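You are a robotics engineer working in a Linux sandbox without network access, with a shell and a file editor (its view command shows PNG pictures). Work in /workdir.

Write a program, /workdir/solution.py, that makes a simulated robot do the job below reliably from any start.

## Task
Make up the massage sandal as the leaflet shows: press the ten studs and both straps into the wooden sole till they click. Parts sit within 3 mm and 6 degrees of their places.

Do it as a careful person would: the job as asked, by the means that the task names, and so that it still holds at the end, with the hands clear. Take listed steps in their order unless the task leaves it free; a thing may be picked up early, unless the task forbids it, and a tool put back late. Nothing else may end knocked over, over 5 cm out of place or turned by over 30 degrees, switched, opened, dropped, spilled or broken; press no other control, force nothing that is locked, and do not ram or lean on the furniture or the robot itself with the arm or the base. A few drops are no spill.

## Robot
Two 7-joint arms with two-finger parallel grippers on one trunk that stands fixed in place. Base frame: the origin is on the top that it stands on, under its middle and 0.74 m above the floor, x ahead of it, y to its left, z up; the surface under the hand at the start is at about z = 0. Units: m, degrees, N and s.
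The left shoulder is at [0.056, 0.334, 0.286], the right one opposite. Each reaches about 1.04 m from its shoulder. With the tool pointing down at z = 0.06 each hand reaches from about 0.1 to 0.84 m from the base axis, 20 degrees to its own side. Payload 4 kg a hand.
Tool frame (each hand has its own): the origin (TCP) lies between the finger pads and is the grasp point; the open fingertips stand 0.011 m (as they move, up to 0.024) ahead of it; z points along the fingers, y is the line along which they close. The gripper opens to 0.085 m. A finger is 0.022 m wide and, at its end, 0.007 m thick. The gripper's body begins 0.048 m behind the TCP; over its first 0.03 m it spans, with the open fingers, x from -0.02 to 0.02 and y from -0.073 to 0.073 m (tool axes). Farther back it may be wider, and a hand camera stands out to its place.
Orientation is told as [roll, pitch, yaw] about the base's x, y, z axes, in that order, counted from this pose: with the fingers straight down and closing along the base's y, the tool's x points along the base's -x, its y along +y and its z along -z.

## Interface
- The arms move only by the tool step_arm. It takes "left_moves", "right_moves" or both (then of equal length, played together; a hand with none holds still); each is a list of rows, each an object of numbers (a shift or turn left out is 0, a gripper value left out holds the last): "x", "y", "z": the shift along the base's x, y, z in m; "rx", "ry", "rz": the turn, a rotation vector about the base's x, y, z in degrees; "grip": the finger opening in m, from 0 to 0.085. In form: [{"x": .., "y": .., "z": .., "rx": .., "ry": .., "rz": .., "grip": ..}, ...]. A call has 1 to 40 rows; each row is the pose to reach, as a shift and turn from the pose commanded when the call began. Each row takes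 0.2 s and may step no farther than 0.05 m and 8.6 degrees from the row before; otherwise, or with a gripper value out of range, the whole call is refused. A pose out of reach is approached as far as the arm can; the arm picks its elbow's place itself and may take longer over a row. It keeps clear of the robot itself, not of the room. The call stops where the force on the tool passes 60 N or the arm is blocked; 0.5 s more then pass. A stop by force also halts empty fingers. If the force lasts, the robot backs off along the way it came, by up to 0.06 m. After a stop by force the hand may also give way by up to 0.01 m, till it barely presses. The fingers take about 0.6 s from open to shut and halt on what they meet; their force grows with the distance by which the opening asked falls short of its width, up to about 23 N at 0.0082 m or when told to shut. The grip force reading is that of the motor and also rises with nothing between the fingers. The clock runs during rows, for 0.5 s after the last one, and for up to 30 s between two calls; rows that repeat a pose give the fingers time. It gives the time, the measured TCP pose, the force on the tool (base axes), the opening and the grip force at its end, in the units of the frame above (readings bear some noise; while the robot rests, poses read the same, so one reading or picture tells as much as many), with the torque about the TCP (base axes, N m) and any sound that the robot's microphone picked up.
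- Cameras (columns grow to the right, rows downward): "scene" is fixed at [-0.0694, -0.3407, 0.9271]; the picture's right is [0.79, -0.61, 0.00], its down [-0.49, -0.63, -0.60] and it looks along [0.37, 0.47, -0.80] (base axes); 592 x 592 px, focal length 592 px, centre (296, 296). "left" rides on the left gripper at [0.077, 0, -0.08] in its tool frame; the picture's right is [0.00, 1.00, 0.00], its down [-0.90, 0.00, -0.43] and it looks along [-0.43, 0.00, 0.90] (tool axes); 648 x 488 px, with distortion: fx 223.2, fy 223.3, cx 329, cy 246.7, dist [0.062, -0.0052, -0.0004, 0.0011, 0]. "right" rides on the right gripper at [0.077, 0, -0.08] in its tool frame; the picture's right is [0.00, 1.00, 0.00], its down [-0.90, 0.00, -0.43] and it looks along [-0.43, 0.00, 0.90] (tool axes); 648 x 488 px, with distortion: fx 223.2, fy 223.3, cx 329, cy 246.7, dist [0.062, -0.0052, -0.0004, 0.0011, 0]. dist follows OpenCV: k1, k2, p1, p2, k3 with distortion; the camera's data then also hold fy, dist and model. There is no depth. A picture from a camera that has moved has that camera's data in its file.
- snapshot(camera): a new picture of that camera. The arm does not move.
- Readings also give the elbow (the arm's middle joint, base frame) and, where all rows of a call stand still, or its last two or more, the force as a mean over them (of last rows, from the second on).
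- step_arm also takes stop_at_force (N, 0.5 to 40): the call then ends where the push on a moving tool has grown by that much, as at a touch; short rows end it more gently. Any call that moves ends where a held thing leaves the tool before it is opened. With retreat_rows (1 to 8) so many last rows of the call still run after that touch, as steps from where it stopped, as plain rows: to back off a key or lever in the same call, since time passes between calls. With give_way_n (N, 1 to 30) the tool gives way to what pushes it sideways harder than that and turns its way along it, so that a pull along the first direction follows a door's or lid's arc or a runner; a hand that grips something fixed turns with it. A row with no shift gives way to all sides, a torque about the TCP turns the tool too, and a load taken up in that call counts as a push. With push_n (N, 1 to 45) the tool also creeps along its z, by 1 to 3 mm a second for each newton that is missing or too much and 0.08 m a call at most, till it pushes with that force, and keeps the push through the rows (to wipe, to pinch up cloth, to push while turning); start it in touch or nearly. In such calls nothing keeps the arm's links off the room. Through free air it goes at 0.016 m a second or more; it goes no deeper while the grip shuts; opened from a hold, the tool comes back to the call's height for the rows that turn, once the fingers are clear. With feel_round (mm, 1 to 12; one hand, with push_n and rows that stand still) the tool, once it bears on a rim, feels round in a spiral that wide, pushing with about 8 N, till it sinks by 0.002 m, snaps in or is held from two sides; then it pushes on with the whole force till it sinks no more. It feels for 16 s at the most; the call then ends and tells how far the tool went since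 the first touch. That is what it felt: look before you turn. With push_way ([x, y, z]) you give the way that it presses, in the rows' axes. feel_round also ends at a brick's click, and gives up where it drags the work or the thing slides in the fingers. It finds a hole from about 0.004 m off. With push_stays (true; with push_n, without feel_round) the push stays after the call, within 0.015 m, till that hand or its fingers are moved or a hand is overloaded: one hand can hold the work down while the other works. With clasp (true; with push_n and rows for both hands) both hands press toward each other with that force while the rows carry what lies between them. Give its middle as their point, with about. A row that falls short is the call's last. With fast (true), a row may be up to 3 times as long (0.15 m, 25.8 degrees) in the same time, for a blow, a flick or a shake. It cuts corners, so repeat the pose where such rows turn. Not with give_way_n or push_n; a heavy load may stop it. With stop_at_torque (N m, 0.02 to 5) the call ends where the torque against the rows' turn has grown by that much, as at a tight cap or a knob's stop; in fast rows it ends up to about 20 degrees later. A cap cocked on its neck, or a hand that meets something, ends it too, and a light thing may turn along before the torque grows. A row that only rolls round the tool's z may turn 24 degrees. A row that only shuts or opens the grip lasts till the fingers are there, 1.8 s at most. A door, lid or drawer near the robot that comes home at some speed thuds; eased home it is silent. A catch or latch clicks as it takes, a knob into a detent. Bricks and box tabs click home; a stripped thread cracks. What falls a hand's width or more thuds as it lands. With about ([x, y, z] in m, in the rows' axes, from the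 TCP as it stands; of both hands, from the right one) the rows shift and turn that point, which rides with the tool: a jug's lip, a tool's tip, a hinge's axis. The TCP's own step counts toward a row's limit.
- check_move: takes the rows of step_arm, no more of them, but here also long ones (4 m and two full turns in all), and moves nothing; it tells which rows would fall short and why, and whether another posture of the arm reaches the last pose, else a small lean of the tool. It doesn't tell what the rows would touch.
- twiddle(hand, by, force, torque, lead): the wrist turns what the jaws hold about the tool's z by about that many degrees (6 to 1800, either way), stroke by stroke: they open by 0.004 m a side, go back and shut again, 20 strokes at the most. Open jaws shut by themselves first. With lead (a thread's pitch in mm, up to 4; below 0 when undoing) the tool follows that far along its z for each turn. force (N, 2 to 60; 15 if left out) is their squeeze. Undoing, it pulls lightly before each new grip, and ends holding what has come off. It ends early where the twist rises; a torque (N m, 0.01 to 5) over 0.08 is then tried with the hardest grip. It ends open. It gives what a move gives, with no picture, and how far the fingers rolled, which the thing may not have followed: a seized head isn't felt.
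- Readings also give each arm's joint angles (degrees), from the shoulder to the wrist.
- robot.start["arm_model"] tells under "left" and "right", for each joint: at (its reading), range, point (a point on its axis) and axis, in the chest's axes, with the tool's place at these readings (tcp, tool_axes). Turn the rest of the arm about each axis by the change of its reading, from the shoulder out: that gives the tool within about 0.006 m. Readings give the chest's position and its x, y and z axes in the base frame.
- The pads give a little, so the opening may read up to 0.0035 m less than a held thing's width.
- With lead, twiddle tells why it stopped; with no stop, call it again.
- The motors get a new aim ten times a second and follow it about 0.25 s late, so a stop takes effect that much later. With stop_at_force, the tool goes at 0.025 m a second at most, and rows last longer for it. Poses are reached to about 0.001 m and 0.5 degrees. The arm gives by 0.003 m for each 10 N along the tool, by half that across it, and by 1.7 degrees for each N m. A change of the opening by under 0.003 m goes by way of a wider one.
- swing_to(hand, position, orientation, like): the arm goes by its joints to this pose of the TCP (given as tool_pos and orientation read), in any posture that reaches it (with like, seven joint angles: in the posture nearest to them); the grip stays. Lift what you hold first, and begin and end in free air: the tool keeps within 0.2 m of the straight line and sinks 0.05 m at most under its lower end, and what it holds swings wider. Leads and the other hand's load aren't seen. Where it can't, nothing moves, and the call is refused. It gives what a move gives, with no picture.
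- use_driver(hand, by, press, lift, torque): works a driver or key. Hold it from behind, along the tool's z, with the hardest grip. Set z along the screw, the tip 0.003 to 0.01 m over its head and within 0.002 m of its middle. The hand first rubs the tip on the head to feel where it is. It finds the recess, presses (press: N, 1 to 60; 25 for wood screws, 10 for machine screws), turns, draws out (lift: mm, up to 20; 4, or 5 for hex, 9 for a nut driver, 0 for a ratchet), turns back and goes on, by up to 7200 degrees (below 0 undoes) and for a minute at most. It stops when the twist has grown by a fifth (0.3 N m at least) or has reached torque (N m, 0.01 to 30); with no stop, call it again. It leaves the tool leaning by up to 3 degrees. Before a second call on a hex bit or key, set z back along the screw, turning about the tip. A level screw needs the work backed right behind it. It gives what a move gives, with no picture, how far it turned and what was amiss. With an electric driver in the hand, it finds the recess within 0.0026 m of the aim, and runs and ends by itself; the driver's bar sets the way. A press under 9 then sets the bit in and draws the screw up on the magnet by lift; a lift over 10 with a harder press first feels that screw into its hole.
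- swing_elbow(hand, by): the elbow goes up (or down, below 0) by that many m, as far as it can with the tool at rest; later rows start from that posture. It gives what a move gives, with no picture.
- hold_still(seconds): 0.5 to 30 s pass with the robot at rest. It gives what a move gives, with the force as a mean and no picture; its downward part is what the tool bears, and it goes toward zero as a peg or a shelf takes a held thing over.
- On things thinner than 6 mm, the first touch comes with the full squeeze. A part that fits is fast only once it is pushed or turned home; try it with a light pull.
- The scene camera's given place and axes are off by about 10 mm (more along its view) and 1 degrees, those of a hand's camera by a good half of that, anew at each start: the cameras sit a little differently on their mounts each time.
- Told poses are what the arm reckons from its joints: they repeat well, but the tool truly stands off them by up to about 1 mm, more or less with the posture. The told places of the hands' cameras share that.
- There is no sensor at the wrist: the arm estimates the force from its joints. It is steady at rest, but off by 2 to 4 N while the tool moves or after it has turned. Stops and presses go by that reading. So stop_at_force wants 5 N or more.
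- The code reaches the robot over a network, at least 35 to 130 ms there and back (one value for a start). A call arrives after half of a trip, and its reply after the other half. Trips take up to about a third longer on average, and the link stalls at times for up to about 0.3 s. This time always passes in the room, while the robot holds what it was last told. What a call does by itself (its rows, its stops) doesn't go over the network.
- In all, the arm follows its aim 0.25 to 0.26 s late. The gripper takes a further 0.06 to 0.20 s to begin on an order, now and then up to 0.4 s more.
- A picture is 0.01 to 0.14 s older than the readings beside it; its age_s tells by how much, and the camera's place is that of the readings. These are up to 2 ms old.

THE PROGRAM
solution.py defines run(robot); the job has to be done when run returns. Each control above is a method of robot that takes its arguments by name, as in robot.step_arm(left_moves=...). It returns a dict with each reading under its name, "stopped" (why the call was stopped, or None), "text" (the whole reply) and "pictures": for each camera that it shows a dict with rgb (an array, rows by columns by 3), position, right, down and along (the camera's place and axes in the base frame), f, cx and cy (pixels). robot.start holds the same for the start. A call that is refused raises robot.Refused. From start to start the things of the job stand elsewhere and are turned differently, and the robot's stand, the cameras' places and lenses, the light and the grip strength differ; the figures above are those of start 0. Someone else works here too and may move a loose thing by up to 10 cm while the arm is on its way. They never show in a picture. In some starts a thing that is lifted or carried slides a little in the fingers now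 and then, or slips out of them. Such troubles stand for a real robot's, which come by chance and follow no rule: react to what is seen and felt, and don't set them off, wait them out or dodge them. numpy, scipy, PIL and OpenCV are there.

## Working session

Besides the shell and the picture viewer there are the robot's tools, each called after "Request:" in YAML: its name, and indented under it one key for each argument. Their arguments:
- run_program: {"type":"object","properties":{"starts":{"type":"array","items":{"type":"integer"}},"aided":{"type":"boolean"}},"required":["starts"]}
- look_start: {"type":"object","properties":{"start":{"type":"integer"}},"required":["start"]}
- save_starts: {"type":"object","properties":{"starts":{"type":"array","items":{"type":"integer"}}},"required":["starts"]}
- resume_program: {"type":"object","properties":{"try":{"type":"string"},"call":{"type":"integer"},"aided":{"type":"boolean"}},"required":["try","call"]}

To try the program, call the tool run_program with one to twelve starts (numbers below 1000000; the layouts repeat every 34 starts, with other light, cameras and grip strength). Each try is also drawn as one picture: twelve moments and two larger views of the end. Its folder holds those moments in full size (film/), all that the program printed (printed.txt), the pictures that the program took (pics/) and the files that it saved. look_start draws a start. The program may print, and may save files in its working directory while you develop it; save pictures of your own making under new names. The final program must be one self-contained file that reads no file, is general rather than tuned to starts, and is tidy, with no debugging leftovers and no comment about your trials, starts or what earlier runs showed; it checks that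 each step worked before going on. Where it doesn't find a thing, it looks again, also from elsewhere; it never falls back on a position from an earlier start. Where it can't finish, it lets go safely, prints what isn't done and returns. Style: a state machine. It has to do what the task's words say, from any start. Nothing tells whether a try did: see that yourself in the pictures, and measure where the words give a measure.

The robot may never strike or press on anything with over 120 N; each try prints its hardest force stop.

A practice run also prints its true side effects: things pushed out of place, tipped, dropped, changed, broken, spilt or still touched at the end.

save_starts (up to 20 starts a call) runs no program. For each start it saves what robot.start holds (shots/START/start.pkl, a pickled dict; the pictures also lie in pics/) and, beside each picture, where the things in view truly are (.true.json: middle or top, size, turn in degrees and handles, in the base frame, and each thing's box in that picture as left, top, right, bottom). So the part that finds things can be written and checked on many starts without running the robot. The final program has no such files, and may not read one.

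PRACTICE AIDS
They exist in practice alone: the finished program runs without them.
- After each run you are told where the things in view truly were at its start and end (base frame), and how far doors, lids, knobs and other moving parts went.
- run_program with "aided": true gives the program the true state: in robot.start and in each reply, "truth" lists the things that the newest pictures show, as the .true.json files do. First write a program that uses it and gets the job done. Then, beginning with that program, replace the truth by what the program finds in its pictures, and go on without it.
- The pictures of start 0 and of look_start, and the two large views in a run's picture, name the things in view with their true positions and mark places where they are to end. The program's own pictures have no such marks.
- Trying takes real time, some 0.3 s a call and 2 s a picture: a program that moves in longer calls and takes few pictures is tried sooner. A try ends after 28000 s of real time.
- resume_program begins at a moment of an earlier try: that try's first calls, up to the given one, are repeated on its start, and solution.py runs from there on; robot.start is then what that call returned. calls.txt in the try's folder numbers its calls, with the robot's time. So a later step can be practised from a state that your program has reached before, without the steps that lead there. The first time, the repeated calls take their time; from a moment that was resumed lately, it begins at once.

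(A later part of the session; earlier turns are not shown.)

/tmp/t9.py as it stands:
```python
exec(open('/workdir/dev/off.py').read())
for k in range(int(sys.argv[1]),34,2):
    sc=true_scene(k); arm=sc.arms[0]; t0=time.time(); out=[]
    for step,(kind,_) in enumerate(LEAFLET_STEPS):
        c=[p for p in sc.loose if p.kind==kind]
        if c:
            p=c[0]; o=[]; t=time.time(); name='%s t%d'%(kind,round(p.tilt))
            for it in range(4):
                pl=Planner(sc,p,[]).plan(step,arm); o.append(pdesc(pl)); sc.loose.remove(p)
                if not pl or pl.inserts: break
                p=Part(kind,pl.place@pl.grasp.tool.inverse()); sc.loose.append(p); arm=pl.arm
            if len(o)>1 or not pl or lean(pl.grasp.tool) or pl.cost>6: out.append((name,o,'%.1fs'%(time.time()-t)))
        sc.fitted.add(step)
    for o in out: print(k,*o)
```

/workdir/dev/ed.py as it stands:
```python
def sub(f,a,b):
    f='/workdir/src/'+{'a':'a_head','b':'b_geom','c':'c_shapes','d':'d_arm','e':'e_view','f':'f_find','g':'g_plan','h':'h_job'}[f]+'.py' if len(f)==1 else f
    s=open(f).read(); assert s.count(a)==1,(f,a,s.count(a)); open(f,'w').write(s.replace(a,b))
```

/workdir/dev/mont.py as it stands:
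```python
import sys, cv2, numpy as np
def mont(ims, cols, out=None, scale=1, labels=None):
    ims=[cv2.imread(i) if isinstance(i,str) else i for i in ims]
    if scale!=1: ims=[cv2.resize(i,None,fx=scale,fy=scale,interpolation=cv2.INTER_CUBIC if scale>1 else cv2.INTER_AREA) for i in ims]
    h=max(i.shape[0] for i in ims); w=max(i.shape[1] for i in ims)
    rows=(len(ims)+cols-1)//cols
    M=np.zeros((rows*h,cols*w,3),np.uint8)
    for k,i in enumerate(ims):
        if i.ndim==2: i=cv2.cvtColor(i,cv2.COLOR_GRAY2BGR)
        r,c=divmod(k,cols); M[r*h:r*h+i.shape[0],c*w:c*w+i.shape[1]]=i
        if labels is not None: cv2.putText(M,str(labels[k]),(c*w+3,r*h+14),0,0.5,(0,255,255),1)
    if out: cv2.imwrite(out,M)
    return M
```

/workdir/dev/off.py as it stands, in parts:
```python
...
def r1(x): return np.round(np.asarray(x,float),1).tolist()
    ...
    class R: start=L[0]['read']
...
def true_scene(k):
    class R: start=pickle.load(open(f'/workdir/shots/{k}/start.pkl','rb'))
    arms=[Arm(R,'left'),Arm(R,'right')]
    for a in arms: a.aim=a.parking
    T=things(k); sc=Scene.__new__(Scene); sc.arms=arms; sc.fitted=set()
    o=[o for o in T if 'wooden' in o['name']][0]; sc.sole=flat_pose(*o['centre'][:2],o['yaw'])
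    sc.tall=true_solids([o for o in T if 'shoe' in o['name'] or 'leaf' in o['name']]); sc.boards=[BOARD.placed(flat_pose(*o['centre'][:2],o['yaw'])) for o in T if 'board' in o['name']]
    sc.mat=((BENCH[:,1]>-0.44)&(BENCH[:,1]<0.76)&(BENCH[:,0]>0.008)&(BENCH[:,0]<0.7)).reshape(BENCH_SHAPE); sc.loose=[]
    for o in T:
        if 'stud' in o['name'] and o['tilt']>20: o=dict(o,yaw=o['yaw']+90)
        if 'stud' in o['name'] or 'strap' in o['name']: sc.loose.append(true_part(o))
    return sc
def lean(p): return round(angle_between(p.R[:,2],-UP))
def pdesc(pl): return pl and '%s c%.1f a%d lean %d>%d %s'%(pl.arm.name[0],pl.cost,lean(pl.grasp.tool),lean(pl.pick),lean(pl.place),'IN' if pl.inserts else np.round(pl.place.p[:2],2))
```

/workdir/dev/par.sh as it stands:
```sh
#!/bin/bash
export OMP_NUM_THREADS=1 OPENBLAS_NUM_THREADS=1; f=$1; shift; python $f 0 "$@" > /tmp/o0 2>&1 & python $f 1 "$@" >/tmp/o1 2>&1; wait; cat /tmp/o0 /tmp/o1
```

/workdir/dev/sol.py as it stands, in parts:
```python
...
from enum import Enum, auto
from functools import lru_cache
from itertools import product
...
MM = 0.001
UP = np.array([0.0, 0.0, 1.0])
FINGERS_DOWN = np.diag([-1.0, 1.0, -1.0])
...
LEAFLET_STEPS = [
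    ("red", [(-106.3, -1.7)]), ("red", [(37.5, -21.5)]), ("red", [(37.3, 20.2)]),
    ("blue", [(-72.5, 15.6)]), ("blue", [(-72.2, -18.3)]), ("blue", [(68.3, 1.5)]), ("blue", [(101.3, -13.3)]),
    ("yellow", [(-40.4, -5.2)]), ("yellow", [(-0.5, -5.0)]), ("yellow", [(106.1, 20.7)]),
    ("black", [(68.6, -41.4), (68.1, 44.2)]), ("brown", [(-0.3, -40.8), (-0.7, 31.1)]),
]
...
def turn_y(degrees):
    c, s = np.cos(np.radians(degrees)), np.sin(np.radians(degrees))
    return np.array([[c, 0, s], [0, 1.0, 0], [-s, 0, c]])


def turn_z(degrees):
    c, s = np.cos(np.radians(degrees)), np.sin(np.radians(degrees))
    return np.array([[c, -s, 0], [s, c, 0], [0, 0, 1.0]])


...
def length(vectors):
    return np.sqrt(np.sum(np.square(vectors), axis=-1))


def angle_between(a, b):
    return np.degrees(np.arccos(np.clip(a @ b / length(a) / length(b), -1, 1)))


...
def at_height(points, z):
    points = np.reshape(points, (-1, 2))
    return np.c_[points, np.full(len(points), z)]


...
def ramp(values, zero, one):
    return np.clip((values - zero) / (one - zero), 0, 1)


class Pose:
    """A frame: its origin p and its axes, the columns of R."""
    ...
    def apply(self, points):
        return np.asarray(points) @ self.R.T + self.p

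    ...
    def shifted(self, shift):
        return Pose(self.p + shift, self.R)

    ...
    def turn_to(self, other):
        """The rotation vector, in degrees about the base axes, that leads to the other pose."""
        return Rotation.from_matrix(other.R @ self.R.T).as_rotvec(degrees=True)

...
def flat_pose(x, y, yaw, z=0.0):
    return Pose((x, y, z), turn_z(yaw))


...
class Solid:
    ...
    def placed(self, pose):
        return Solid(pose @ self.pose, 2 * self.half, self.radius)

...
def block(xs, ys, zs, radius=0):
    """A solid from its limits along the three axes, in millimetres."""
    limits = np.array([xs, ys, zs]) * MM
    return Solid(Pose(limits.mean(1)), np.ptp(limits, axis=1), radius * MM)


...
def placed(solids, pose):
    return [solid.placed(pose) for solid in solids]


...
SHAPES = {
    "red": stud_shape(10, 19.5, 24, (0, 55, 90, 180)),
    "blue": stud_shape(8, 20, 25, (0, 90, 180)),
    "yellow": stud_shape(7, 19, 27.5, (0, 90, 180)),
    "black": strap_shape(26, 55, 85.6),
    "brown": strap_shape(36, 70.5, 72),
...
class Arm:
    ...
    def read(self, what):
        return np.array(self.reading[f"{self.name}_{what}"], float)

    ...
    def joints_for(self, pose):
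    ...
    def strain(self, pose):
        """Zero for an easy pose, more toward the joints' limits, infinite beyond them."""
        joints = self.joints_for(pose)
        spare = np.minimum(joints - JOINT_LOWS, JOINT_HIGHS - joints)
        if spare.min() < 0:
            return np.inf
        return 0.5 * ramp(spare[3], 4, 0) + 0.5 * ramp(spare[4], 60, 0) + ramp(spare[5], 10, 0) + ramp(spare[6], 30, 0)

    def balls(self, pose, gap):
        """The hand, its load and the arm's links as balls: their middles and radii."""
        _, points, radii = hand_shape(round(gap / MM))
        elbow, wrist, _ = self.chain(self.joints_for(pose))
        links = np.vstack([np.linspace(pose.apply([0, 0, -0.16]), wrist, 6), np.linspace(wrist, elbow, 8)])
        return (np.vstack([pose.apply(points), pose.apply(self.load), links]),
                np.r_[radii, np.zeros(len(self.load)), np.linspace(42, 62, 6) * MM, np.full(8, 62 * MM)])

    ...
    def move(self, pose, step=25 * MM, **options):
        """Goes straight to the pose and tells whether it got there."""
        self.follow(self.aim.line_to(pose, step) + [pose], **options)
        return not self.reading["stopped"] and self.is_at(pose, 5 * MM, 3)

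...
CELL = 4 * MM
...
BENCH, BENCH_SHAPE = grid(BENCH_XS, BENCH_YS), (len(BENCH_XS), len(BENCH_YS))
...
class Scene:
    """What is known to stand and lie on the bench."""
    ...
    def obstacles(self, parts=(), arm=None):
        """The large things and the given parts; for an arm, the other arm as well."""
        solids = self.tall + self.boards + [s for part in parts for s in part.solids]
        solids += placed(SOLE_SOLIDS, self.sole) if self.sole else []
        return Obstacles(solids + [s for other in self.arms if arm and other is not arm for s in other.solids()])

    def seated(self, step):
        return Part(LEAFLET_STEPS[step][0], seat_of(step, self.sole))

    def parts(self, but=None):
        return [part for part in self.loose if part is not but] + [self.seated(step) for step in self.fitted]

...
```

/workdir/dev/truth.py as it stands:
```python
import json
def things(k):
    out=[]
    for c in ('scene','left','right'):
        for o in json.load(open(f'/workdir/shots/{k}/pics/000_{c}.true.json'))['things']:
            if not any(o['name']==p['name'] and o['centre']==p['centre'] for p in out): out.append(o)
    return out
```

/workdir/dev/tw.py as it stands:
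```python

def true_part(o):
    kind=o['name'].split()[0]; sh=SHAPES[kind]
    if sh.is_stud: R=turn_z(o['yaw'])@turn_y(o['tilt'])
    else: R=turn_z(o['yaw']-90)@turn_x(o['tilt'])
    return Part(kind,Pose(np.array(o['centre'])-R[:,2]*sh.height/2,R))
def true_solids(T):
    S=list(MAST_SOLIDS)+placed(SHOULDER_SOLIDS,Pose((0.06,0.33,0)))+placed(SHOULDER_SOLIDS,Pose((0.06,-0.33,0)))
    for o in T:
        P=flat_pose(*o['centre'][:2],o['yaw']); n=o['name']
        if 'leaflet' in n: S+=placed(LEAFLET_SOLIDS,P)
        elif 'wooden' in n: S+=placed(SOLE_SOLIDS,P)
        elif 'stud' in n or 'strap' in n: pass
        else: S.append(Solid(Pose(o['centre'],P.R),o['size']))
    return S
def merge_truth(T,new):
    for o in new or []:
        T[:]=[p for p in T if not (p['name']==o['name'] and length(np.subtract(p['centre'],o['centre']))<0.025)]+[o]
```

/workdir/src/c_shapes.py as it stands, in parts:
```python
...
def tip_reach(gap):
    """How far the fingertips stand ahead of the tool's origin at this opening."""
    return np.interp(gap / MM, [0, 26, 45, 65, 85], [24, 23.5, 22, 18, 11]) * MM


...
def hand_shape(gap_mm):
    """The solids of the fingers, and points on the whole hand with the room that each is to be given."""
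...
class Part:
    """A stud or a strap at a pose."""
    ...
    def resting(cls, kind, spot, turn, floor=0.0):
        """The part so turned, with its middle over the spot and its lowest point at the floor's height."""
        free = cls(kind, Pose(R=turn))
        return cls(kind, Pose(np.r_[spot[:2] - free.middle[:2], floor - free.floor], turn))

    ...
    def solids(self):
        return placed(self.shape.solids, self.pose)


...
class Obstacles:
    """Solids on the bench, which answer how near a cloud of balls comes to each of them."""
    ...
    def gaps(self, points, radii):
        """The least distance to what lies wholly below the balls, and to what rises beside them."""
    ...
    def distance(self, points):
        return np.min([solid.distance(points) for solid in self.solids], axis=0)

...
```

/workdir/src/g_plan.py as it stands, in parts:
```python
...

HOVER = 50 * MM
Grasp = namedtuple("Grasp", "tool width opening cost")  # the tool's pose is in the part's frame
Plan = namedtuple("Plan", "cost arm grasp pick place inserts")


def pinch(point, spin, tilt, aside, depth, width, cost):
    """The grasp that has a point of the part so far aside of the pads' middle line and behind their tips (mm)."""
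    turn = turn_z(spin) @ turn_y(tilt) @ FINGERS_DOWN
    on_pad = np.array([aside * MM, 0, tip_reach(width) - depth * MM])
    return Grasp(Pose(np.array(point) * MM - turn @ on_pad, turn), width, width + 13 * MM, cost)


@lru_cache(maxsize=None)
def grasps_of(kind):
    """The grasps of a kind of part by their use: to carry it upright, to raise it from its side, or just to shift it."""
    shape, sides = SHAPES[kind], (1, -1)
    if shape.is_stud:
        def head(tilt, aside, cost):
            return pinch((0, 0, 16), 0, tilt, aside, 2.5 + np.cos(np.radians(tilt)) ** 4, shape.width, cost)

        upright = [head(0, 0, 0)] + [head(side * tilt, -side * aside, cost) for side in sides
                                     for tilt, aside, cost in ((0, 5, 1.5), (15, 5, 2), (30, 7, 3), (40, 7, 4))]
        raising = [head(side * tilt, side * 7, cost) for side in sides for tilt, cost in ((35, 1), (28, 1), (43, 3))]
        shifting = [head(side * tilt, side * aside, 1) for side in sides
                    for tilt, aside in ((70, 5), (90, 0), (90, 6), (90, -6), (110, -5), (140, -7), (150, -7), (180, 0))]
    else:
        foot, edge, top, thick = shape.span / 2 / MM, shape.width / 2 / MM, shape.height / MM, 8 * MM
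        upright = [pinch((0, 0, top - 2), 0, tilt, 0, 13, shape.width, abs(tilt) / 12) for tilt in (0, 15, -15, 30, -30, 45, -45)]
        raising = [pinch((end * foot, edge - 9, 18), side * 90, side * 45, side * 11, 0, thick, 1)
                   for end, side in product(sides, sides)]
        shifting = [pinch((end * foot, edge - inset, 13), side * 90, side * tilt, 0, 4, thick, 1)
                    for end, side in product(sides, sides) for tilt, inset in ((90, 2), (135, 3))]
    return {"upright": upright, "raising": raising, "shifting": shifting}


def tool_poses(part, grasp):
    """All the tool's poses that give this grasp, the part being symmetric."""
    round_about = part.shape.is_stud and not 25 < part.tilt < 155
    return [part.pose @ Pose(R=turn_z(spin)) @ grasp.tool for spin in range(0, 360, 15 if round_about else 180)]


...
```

View /workdir/v/u7.png

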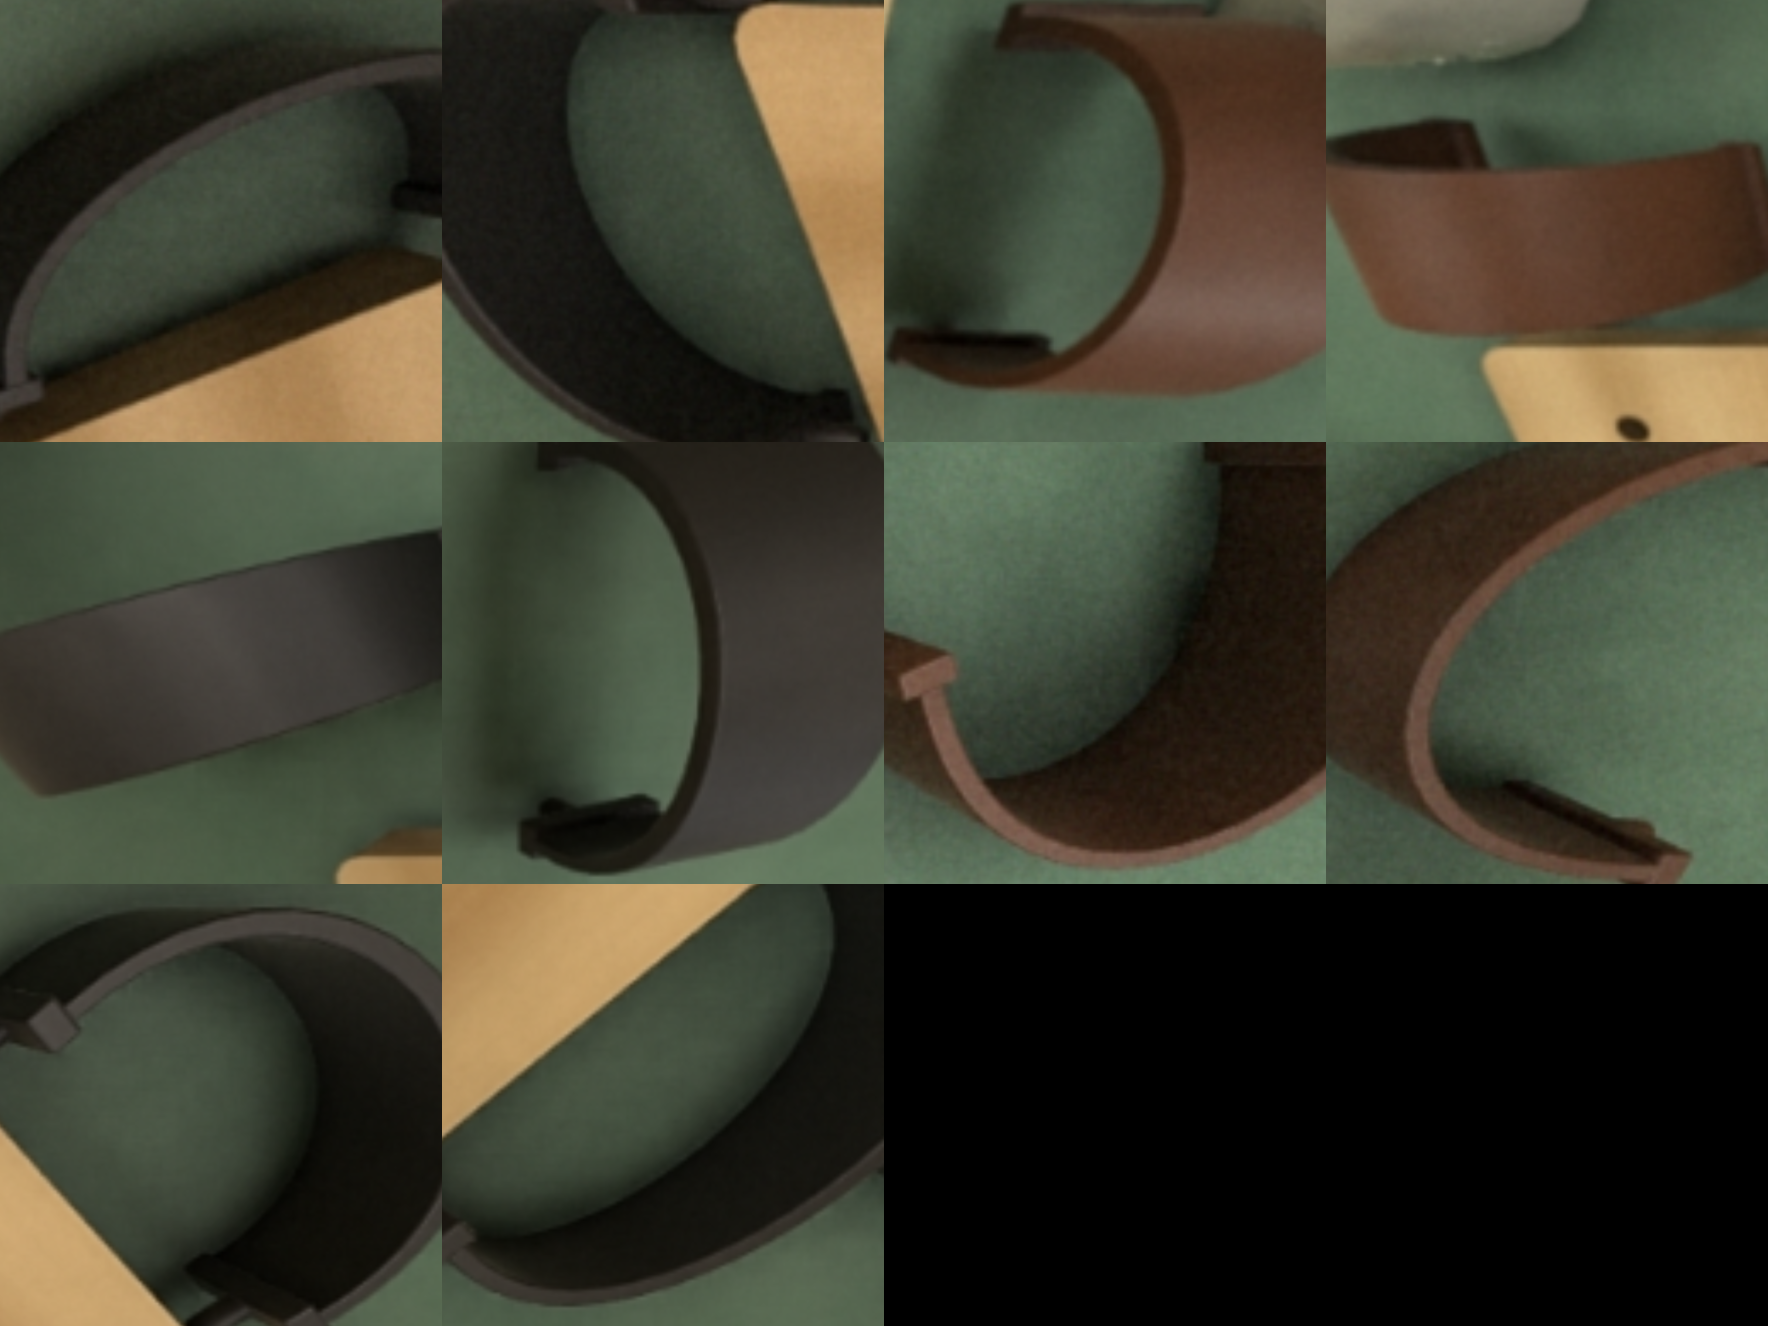

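```bash
cd /workdir && python - <<'E'
exec(open('dev/ed.py').read())
s=open('src/g_plan.py').read()
s=s[:s.index('HOVER = 50')]+'''HOVER = 50 * MM
RELEASE_SLACK = 8 * MM
RELEASE_HEIGHT = 1.2 * MM
Grasp = namedtuple("Grasp", "tool width opening cost")  # the tool's pose is in the part's frame
Plan = namedtuple("Plan", "cost arm grasp pick place inserts")


def pinches(spot, width, ways):
    """Grasps that close along the y of a frame on the part, with the camera on either side, opened wide or narrowly.

    A way gives the tool's tilt about that y, how far the spot lies aside of the pads' middle line and behind
    their tips (mm), and a cost."""
    grasps = []
    for tilt, aside, depth, cost in ways:
        tool = spot @ Pose(R=turn_y(tilt) @ FINGERS_DOWN) @ Pose((-aside * MM, 0, depth * MM - tip_reach(width)))
        for roll, (slack, risk) in product((0, 180) if tilt % 180 or aside else (0,), ((13, 0), (6, 2))):
            grasps.append(Grasp(tool @ Pose(R=turn_z(roll)), width, width + slack * MM, cost + risk))
    return grasps


@lru_cache(maxsize=None)
def grasps_of(kind):
    """The grasps of a kind of part by their use: to press it in, to stand it up on the mat, or just to shift it."""
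    shape = SHAPES[kind]
    if shape.is_stud:
        ways = {
            "press": [(0, 0, 3.5, 0), (0, 5, 3.5, 1.5), (15, -5, 3.4, 2), (30, -7, 3, 3), (40, -7, 2.8, 4)],
            "stand": [(35, 7, 3, 1), (28, 7, 3, 1.5), (43, 7, 2.8, 2)],
            "shift": [(90, 0, 3, 1), (90, 6, 3, 2), (90, -6, 3, 2), (70, 5, 3, 2), (110, -5, 3, 2), (50, 7, 3, 3),
                      (130, -7, 3, 3), (135, 7, 3, 1), (150, 7, 3, 1), (180, 0, 3.5, 1)],
        }
        return {use: pinches(Pose((0, 0, 16 * MM)), shape.width, ways[use]) for use in ways}
    crown = Pose((0, 0, shape.height - 2 * MM))
    press = pinches(crown, shape.width, [(tilt, 0, 13, tilt / 12) for tilt in (0, 15, 30, 45)])
    stand, shift = pinches(crown, shape.width, [(55, 0, 13, 4)]), []
    to_edge = flat_pose(0, shape.width / 2 - 9 * MM, 90)
    for end, piece in ((1, shape.solids[1]), (-1, shape.solids[8])):
        foot = Pose((end * shape.span / 2, 0, 18 * MM)) @ to_edge
        band = piece.pose @ Pose(R=turn_y(end * 90)) @ to_edge
        stand += pinches(foot, 8 * MM, [(45, 11, 0, 1)])
        stand += pinches(band, 5 * MM, [(45, 11, 0, 3), (33, 11, 0, 3.5), (57, 11, 0, 3.5)])
        shift += pinches(band, 5 * MM, [(90, 0, 2, 1), (70, 6, 1, 2)]) + pinches(foot, 8 * MM, [(135, 11, 0, 1)])
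    return {"press": press, "stand": stand, "shift": shift}


def tool_poses(part, grasp):
    """All the tool's poses that give this grasp, the part being symmetric."""
    round_about = part.shape.is_stud and not 25 < part.tilt < 155
    return [part.pose @ Pose(R=turn_z(spin)) @ grasp.tool for spin in range(0, 360, 15 if round_about else 180)]


def lean_of(tool):
    return angle_between(tool.R[:, 2], -UP)


class Planner:
    """Chooses arm, grasp and place for a part's next move. Poses that have failed before count as worse."""
    STAGE_COST = 7

    def __init__(self, scene, part, failures):
        self.scene, self.part, self.failures = scene, part, failures
        self.obstacles = scene.obstacles(scene.parts(but=part))

    def pose_cost(self, arm, pose, gap, limit=np.inf):
        """What it costs to come straight down to this pose with the fingers so far open."""
        if lean_of(pose) > 75:
            return np.inf
        cost = arm.strain(pose) + (lean_of(pose) / 50) ** 2
        cost += sum(4 for failed_arm, failed in self.failures
                    if failed_arm is arm and length(failed.p - pose.p) < 30 * MM and length(failed.turn_to(pose)) < 35)
        if cost >= limit:
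            return np.inf
        hover = pose.shifted(UP * HOVER)
        cost += arm.strain(hover) / 2 + length(arm.joints_for(hover) - arm.joints_for(arm.aim)) / 400
        if cost >= limit:
            return np.inf
        below, beside = self.obstacles.gaps(*arm.balls(pose, gap))
        cost += 4 * ramp(beside, 12 * MM, 0) ** 2
        if cost >= limit or min(below, beside) < MM or self.obstacles.gaps(*arm.balls(hover, gap)).min() < 3 * MM:
            return np.inf
        return cost

    def best_pose(self, arm, poses, gap, limit=np.inf, surcharge=lambda pose: 0):
        cost, best = np.inf, None
        for pose in poses:
            trial = surcharge(pose)
            trial += self.pose_cost(arm, pose, gap, min(cost, limit) - trial)
            if trial < cost:
                cost, best = trial, pose
        return cost, best

    def best_seating(self, arm, grasp, step, limit=np.inf):
        """The best pose of the tool with the part pressed home. The camera should not be turned from the sole."""
        def blindness(tool):
            return 2 * ramp((tool.p - self.scene.sole.p)[:2] @ tool.R[:2, 0], 0, 0.08)

        return self.best_pose(arm, tool_poses(self.scene.seated(step), grasp), grasp.width + RELEASE_SLACK, limit, blindness)

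    @cached_property
    def free_spots(self):
        """A few roomy spots on the mat, each with a cost."""
        floor = at_height(BENCH, 10 * MM)
        room = np.minimum(self.obstacles.distance(floor), ndimage.distance_transform_edt(self.scene.mat).ravel() * CELL)
        room = np.minimum(room, Obstacles(self.scene.tall).distance(floor + UP * 0.05) - 0.04) - self.part.shape.span / 2
        from_base = np.min([length(BENCH - arm.shoulder[:2]) for arm in self.scene.arms], axis=0)
        costs = (3 * ramp(room, 0.08, 0.025) + length(floor - self.part.middle) + length(floor - self.scene.sole.p)
                 + 3 * ramp(np.abs(from_base - 0.4), 0.12, 0.2))
        costs[room < 0.025] = np.inf
        spots = []
        while len(spots) < 10 and np.isfinite(costs.min()):
            spots.append((costs.min(), BENCH[costs.argmin()]))
            costs[length(BENCH - spots[-1][1]) < 0.07] = np.inf
        return spots

    def best_stopover(self, arm, grasp, rest, limit=np.inf):
        """The best pose of the tool to leave the part resting so on the mat, where it can be taken on from."""
        cost, best, gap = np.inf, None, grasp.width + RELEASE_SLACK
        part = Part.resting(self.part.kind, np.zeros(2), rest)
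        tool = min(tool_poses(part, grasp), key=lean_of)
        fall = max(2 * MM - tool.apply(hand_shape(round(gap / MM))[1])[:, 2].min(), RELEASE_HEIGHT)
        if fall > (2 if part.tilt < 1 else 14) * MM:
            return cost, best
        for (spot_cost, spot), yaw in product(self.free_spots, range(0, 360, 30)):
            there, trial = flat_pose(*spot, yaw), spot_cost + fall / (4 * MM)
            if trial < min(cost, limit):
                trial += self.pose_cost(arm, there @ tool, gap, min(cost, limit) - trial)
            if trial < min(cost, limit) and 45 < part.tilt < 135:
                trial += 4 * ramp(angle_between(there.R @ rest[:, 2] * [1, 1, 0], (there.p - arm.shoulder) * [1, 1, 0]), 45, 150)
            if trial < min(cost, limit):
                cost, best = trial, there @ tool
        return cost, best

    def plan(self, step, arm_in_use):
        """Into the step's seat, if one is given and that can be done well, else onto the mat as nearly upright as can be."""
        grasps, rests = grasps_of(self.part.kind), self.part.shape.rests
        stages = [(None, [] if step is None else grasps["press"]), (rests[0], grasps["press"] + grasps["stand"]),
                  (rests[-2], grasps["shift"]), (rests[-1], grasps["shift"])]
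        best = Plan(np.inf, *[None] * 5)
        for stage, (rest, choices) in enumerate(stages):
            picks = []
            for grasp, arm in product(choices, self.scene.arms):
                cost = self.STAGE_COST * stage ** 2 + grasp.cost + 0.5 * (arm is not arm_in_use)
                if cost < best.cost:
                    pick_cost, pick = self.best_pose(arm, tool_poses(self.part, grasp), grasp.opening, best.cost - cost)
                    picks.append((cost + pick_cost, arm, grasp, pick))
            for cost, arm, grasp, pick in sorted(picks, key=lambda option: option[0]):
                if cost >= best.cost:
                    break
                if rest is None:
                    place_cost, place = self.best_seating(arm, grasp, step, best.cost - cost)
                else:
                    place_cost, place = self.best_stopover(arm, grasp, rest, best.cost - cost)
                if place:
                    best = Plan(cost + place_cost, arm, grasp, pick, place, rest is None)
        return best if best.arm else None
'''
open('src/g_plan.py','w').write(s)
sub('a','import lru_cache','import cached_property, lru_cache')
sub('dev/off.py','sc=Scene.__new__(Scene); sc.arms=arms; sc.fitted=set()','sc=Scene(arms)')
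sub('dev/off.py',"""sc.tall=true_solids([o for o in T if 'shoe' in o['name'] or 'leaf' in o['name']]);""","""sh=([o['centre'] for o in T if 'shoe' in o['name']]+[(0.478,-0.33)])[0]; sc.tall=true_solids([o for o in T if 'leaf' in o['name']])+placed([block((-135,135),(-70,70),(0,15)),block((-130,130),(-53,53),(0,165),50)],flat_pose(*sh[:2],0));""")
sub('dev/off.py',"o=dict(o,yaw=o['yaw']+90)","o=dict(o,yaw=o['yaw']-90)")
sub('dev/off.py',"'%s c%.1f a%d lean","'%s c%.1f w%d/%d a%d lean"); sub('dev/off.py',"pl.cost,lean","pl.cost,pl.grasp.width*1000,pl.grasp.opening*1000,lean")
E
time dev/par.sh /tmp/t9.py | sort -n -s -k1,1
```

```text
0 blue t0 ['l c7.7 w16/29 a30 lean 30>30 IN'] 0.6s
0 black t90 ['l c31.0 w5/18 a90 lean 0>0 [0.54 0.52]', 'l c13.6 w5/18 a52 lean 45>52 [0.49 0.48]', 'l c0.6 w26/39 a0 lean 0>0 IN'] 0.6s
0 brown t0 ['l c3.8 w36/49 a30 lean 30>30 IN'] 0.0s
1 red t0 ['r c3.6 w20/33 a15 lean 15>15 IN'] 0.5s
1 red t0 ['l c4.5 w20/33 a30 lean 30>30 IN'] 0.2s
1 blue t11 ['r c3.7 w16/29 a15 lean 4>15 IN'] 1.1s
1 yellow t0 ['r c4.8 w14/27 a15 lean 15>15 IN'] 0.3s
2 yellow t0 ['r c4.7 w14/27 a15 lean 15>15 IN'] 0.5s
3 blue t0 ['l c3.6 w16/29 a15 lean 15>15 IN'] 0.8s
3 yellow t0 ['l c3.3 w14/27 a15 lean 15>15 IN'] 0.2s
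3 yellow t90 ['l c32.8 w14/27 a90 lean 0>0 [ 0.45 -0.19]', 'l c30.4 w14/27 a90 lean 0>0 [ 0.45 -0.19]', 'l c30.4 w14/27 a90 lean 0>0 [ 0.45 -0.19]', 'l c30.4 w14/27 a90 lean 0>0 [ 0.45 -0.19]'] 1.7s
3 yellow t0 ['l c3.2 w14/27 a15 lean 15>15 IN'] 0.6s
3 brown t0 ['r c2.9 w36/49 a15 lean 15>15 IN'] 0.1s
4 red t0 ['r c3.3 w20/33 a15 lean 15>15 IN'] 0.4s
4 red t0 ['l c4.1 w20/33 a15 lean 15>15 IN'] 0.2s
4 blue t0 ['l c6.1 w16/29 a0 lean 0>0 IN'] 0.6s
4 yellow t0 ['l c5.2 w14/27 a15 lean 15>15 IN'] 0.6s
4 black t0 ['l c12.7 w8/21 a45 lean 45>45 [0.58 0.51]', 'l c0.8 w26/39 a0 lean 0>0 IN'] 0.4s
4 brown t0 ['l c13.0 w5/18 a38 lean 38>38 [0.17 0.58]', 'l c0.7 w36/49 a0 lean 0>0 IN'] 0.4s
5 brown t0 ['l c3.8 w36/49 a30 lean 30>30 IN'] 0.0s
7 red t0 ['l c4.4 w20/33 a15 lean 15>15 IN'] 0.3s
7 yellow t0 ['l c5.0 w14/27 a30 lean 30>30 IN'] 0.2s
7 brown t0 ['l c4.0 w36/49 a30 lean 30>30 IN'] 0.0s
8 red t0 ['l c4.3 w20/33 a30 lean 30>30 IN'] 0.3s
8 brown t0 ['l c4.1 w36/49 a30 lean 30>30 IN'] 0.0s
9 blue t0 ['l c2.7 w16/29 a15 lean 15>15 IN'] 0.2s
9 blue t0 ['r c4.0 w16/29 a15 lean 15>15 IN'] 0.6s
9 brown t0 ['l c6.0 w36/49 a45 lean 45>45 IN'] 0.0s
10 red t0 ['l c3.0 w20/33 a15 lean 15>15 IN'] 0.5s
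10 red t0 ['l c2.7 w20/33 a15 lean 15>15 IN'] 0.2s
10 blue t0 ['l c4.7 w16/29 a30 lean 30>30 IN'] 0.2s
10 yellow t0 ['l c3.3 w14/27 a15 lean 15>15 IN'] 0.7s
10 black t0 ['r c9.6 w26/39 a45 lean 45>45 IN'] 0.0s
11 red t55 ['l c35.0 w20/33 a70 lean 15>20 [0.31 0.46]', 'l c31.3 w20/33 a90 lean 0>0 [0.43 0.52]', 'l c12.5 w20/33 a43 lean 47>43 [0.56 0.46]', 'l c2.7 w20/33 a15 lean 15>15 IN'] 1.4s
11 red t0 ['l c3.0 w20/33 a15 lean 15>15 IN'] 0.5s
11 blue t0 ['l c4.1 w16/29 a15 lean 15>15 IN'] 0.6s
11 yellow t0 ['r c4.5 w14/27 a15 lean 15>15 IN'] 0.8s
12 yellow t90 ['l c30.9 w14/27 a90 lean 0>0 [0.5  0.42]', 'l c30.0 w14/27 a90 lean 0>0 [0.5  0.42]', 'l c30.0 w14/27 a90 lean 0>0 [0.5  0.42]', 'l c30.0 w14/27 a90 lean 0>0 [0.5  0.42]'] 1.8s
12 brown t0 ['l c3.8 w36/49 a30 lean 30>30 IN'] 0.0s
13 brown t0 ['r c12.7 w8/21 a45 lean 45>45 [0.12 0.56]', 'l c1.1 w36/49 a0 lean 0>0 IN'] 0.5s
14 red t0 ['r c3.6 w20/33 a15 lean 15>15 IN'] 0.5s
15 blue t180 ['l c66.8 w16/29 a150 lean 30>30 [ 0.52 -0.1 ]', 'l c65.7 w16/29 a180 lean 0>0 [ 0.53 -0.1 ]', 'l c65.7 w16/29 a180 lean 0>0 [ 0.53 -0.1 ]', 'l c65.7 w16/29 a180 lean 0>0 [ 0.53 -0.1 ]'] 7.2s
15 yellow t0 ['r c4.6 w14/27 a15 lean 15>15 IN'] 0.7s
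15 yellow t90 ['r c16.2 w14/27 a43 lean 47>43 [ 0.47 -0.14]', 'r c0.5 w14/27 a0 lean 0>0 IN'] 0.7s
15 brown t0 ['l c4.4 w36/49 a30 lean 30>30 IN'] 0.0s
16 blue t0 ['r c3.7 w16/29 a15 lean 15>15 IN'] 0.3s
16 brown t90 ['r c12.8 w8/21 a45 lean 45>45 [0.12 0.56]', 'l c1.1 w36/49 a0 lean 0>0 IN'] 0.4s
17 red t0 ['l c5.6 w20/33 a15 lean 15>15 IN'] 0.3s
17 yellow t0 ['l c6.2 w14/27 a30 lean 30>30 IN'] 0.3s
17 black t90 ['l c32.2 w5/18 a90 lean 0>0 [0.57 0.51]', 'l c11.6 w8/21 a45 lean 45>45 [0.56 0.57]', 'l c0.7 w26/39 a0 lean 0>0 IN'] 0.6s
18 red t0 ['l c2.8 w20/33 a15 lean 15>15 IN'] 0.2s
18 blue t2 ['r c3.7 w16/29 a15 lean 13>15 IN'] 0.3s
18 blue t0 ['l c2.9 w16/29 a15 lean 15>15 IN'] 0.2s
18 black t0 ['r c15.6 w5/18 a44 lean 44>44 [0.5  0.48]', 'l c1.1 w26/39 a0 lean 0>0 IN'] 0.4s
19 blue t0 ['l c3.1 w16/29 a15 lean 15>15 IN'] 0.2s
19 black t0 ['l c15.4 w5/18 a44 lean 44>44 [0.09 0.6 ]', 'l c0.8 w26/39 a0 lean 0>0 IN'] 0.5s
21 blue t0 ['r c3.6 w16/29 a15 lean 15>15 IN'] 0.5s
21 yellow t0 ['l c5.0 w14/27 a30 lean 30>30 IN'] 0.2s
21 black t0 ['l c2.4 w26/39 a15 lean 15>15 IN'] 0.0s
22 red t0 ['l c2.9 w20/33 a15 lean 15>15 IN'] 0.4s
22 blue t0 ['l c5.6 w16/29 a30 lean 30>30 IN'] 0.3s
22 brown t0 ['l c4.2 w36/49 a30 lean 30>30 IN'] 0.0s
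23 brown t0 ['l c3.9 w36/49 a30 lean 30>30 IN'] 0.0s
24 blue t0 ['l c5.9 w16/29 a40 lean 40>40 IN'] 0.4s
24 yellow t0 ['r c4.5 w14/27 a15 lean 15>15 IN'] 0.3s
24 yellow t90 ['l c37.0 w14/20 a90 lean 0>0 [0.5  0.44]', 'l c30.1 w14/27 a90 lean 0>0 [0.5  0.45]', 'l c30.1 w14/27 a90 lean 0>0 [0.5  0.45]', 'l c30.1 w14/27 a90 lean 0>0 [0.5  0.45]'] 1.4s
24 black t90 ['l c12.5 w8/21 a45 lean 45>45 [0.53 0.64]', 'l c0.5 w26/39 a0 lean 0>0 IN'] 0.3s
25 brown t0 ['l c3.8 w36/49 a30 lean 30>30 IN'] 0.0s
26 blue t0 ['l c3.4 w16/29 a15 lean 15>15 IN'] 0.5s
26 yellow t0 ['l c3.2 w14/27 a15 lean 15>15 IN'] 0.2s
26 brown t0 ['l c6.0 w36/49 a45 lean 45>45 IN'] 0.0s
27 blue t0 ['r c4.2 w16/29 a15 lean 15>15 IN'] 0.4s
27 black t0 ['r c6.4 w26/39 a30 lean 30>30 IN'] 0.0s
27 brown t90 ['l c14.4 w5/18 a59 lean 33>59 [0.4 0.6]', 'l c0.6 w36/49 a0 lean 0>0 IN'] 0.3s
28 blue t90 ['l c16.2 w16/29 a43 lean 47>43 [0.37 0.41]', 'l c1.5 w16/29 a0 lean 0>0 IN'] 0.7s
28 blue t0 ['l c4.4 w16/29 a30 lean 30>30 IN'] 0.2s
29 red t0 ['l c6.1 w20/33 a40 lean 40>40 IN'] 0.4s
29 blue t90 ['l c31.2 w16/29 a90 lean 0>0 [ 0.5  -0.15]', 'l c30.4 w16/29 a90 lean 0>0 [ 0.5  -0.15]', 'l c30.4 w16/29 a90 lean 0>0 [ 0.5  -0.15]', 'l c30.4 w16/29 a90 lean 0>0 [ 0.5  -0.15]'] 2.1s
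30 red t180 ['l c66.1 w20/33 a150 lean 30>30 [0.17 0.6 ]', 'l c65.9 w20/33 a150 lean 30>30 [0.17 0.6 ]', 'l c65.9 w20/33 a150 lean 30>30 [0.17 0.6 ]', 'l c65.9 w20/33 a150 lean 30>30 [0.17 0.6 ]'] 5.0s
30 blue t0 ['l c4.8 w16/29 a30 lean 30>30 IN'] 0.2s
30 yellow t0 ['l c3.7 w14/27 a15 lean 15>15 IN'] 0.2s
30 yellow t0 ['l c10.8 w14/27 a35 lean 35>35 [0.42 0.2 ]', 'r c1.3 w14/27 a0 lean 0>0 IN'] 2.8s
31 blue t0 ['l c6.9 w16/29 a40 lean 40>40 IN'] 0.7s
31 yellow t90 ['l c31.4 w14/27 a90 lean 0>0 [0.35 0.6 ]', 'l c12.4 w14/27 a35 lean 55>35 [0.36 0.59]', 'l c0.5 w14/27 a0 lean 0>0 IN'] 1.0s
31 brown t0 ['r c2.8 w36/49 a15 lean 15>15 IN'] 0.1s
32 red t0 ['l c4.8 w20/33 a30 lean 30>30 IN'] 0.7s
32 blue t0 ['l c5.0 w16/29 a30 lean 30>30 IN'] 0.6s
33 red t0 ['l c2.8 w20/33 a15 lean 15>15 IN'] 0.2s
33 red t0 ['r c5.2 w20/33 a30 lean 30>30 IN'] 0.5s
33 yellow t90 ['l c16.5 w14/27 a43 lean 47>43 [0.2  0.05]', 'r c1.2 w14/27 a0 lean 0>0 IN'] 0.8s
real	1m43.821s
user	3m20.890s
sys	0m0.807s
```

```bash
cd /workdir && python - <<'E'
exec(open('dev/ed.py').read())
sub('g','flat_pose(*spot, yaw), spot_cost','flat_pose(*spot, yaw, fall), spot_cost')
sub('g','''                trial += 4 * ramp(angle_between(there.R @ rest[:, 2] * [1, 1, 0], (there.p - arm.shoulder) * [1, 1, 0]), 45, 150)
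''','''                onward, lying = grasps_of(part.kind)["stand"], Part(part.kind, there @ part.pose)
                trial += min(way.cost + self.best_pose(arm, tool_poses(lying, way), way.opening, cost - trial - way.cost)[0]
                             for way in onward if way.cost <= 2)
''')
E
cat > /tmp/u8.py <<'E'
exec(open('/workdir/dev/off.py').read())
for k in (1,3,4,10,18,19):
    sc=true_scene(k); arm=sc.arms[0]
    for step,(kind,_) in enumerate(LEAFLET_STEPS):
        c=[p for p in sc.loose if p.kind==kind]
        if c:
            p=c[0]; P=Planner(sc,p,[]); g=grasps_of(kind)['press'][0]
            r=[(P.best_pose(a,tool_poses(p,g),g.opening)[0],P.best_seating(a,g,step)[0]) for a in sc.arms]
            if min(map(sum,r))>2.5: print(k,step,kind,p.middle[:2],sc.seated(step).middle[:2],np.array(r).ravel(),[ (r1(max(P.obstacles.gaps(*a.balls(t,g.opening))[1] for t in tool_poses(p,g))*1000),round(a.joints_for(tool_poses(p,g)[0])[3])) for a in sc.arms])
            sc.loose.remove(p)
        sc.fitted.add(step)
E
python /tmp/u8.py
```

```text
1 0 red [0.13 0.23] [0.31 0.27] [ inf 1.16  inf 0.38] [(-17.6, 166), (-17.6, 80)]
1 2 red [0.14 0.47] [0.33 0.13] [ inf 0.29  inf 0.32] [(20.3, 158), (-68.2, 0)]
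1 4 blue [ 0.42 -0.06] [0.3  0.24] [2.34 1.47 2.35 0.92] [(3.6, 74), (3.6, 109)]
1 7 yellow [0.2  0.41] [0.31 0.21] [ inf 0.74  inf 1.37] [(17.1, 159), (-18.4, 0)]
3 4 blue [ 0.35 -0.28] [0.25 0.2 ] [ inf  inf  inf 0.82] [(-4.9, 48), (-4.9, 135)]
3 7 yellow [0.23 0.52] [0.26 0.17] [ inf 1.29  inf 1.39] [(113.0, 142), (-16.0, 0)]
3 8 yellow [ 0.31 -0.24] [0.26 0.13] [ inf 0.71  inf 0.39] [(-50.8, 104), (-50.8, 79)]
3 9 yellow [ 0.18 -0.27] [0.29 0.02] [ inf 0.61  inf 0.31] [(-3.1, 68), (-3.1, 163)]
3 11 brown [0.13 0.2 ] [0.26 0.13] [ inf 0.44  inf 0.46] [(13.1, 157), (5.7, 86)]
4 0 red [ 0.44 -0.28] [0.28 0.26] [ inf  inf  inf 0.37] [(-10.3, 24), (-10.3, 118)]
4 1 red [0.2  0.52] [0.25 0.11] [ inf 0.72  inf 0.34] [(10.2, 145), (-36.2, 0)]
4 3 blue [ 0.17 -0.09] [0.3  0.22] [ inf 1.06  inf 0.62] [(-3.9, 108), (-3.9, 140)]
4 9 yellow [ 0.1  -0.01] [0.29 0.04] [ inf 0.65  inf 0.32] [(-3.9, 126), (-3.9, 129)]
4 10 black [ 0.14 -0.24] [0.28 0.08] [ inf 0.44  inf 0.33] [(-17.6, 77), (-17.6, 164)]
4 11 brown [0.14 0.36] [0.27 0.15] [ inf 0.42  inf 0.46] [(-48.2, 167), (-48.2, 34)]
10 0 red [ 0.11 -0.13] [0.15 0.1 ] [ inf  inf  inf 0.42] [(2.7, 103), (45.8, 150)]
10 1 red [0.19 0.54] [0.29 0.07] [ inf 0.3   inf 0.32] [(31.8, 143), (-47.0, 0)]
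10 3 blue [0.07 0.44] [0.18 0.12] [ inf  inf  inf 0.47] [(-32.2, 170), (-70.0, 0)]
10 8 yellow [ 0.41 -0.27] [0.25 0.09] [ inf 0.52  inf 0.33] [(-2.5, 37), (-2.5, 123)]
10 10 black [ 0.18 -0.25] [0.32 0.09] [ inf 0.29  inf 0.38] [(4.2, 73), (4.2, 160)]
18 1 red [0.2  0.52] [0.3  0.16] [ inf 0.63  inf 0.34] [(10.8, 145), (-36.7, 0)]
18 3 blue [0.23 0.36] [0.34 0.27] [ inf 0.59  inf 0.62] [(30.3, 156), (12.5, 18)]
18 6 blue [0.2  0.47] [0.31 0.09] [ inf 0.53  inf 0.35] [(23.4, 152), (-31.4, 0)]
18 10 black [ 0.46 -0.22] [0.32 0.13] [ inf 0.44  inf 0.33] [(-15.6, 42), (-15.6, 111)]
19 3 blue [0.21 0.44] [0.35 0.24] [ inf 0.44  inf 0.62] [(16.0, 154), (-19.3, 0)]
19 10 black [ 0.37 -0.22] [0.33 0.1 ] [ inf 0.44  inf 0.32] [(-12.6, 60), (-12.6, 126)]
```

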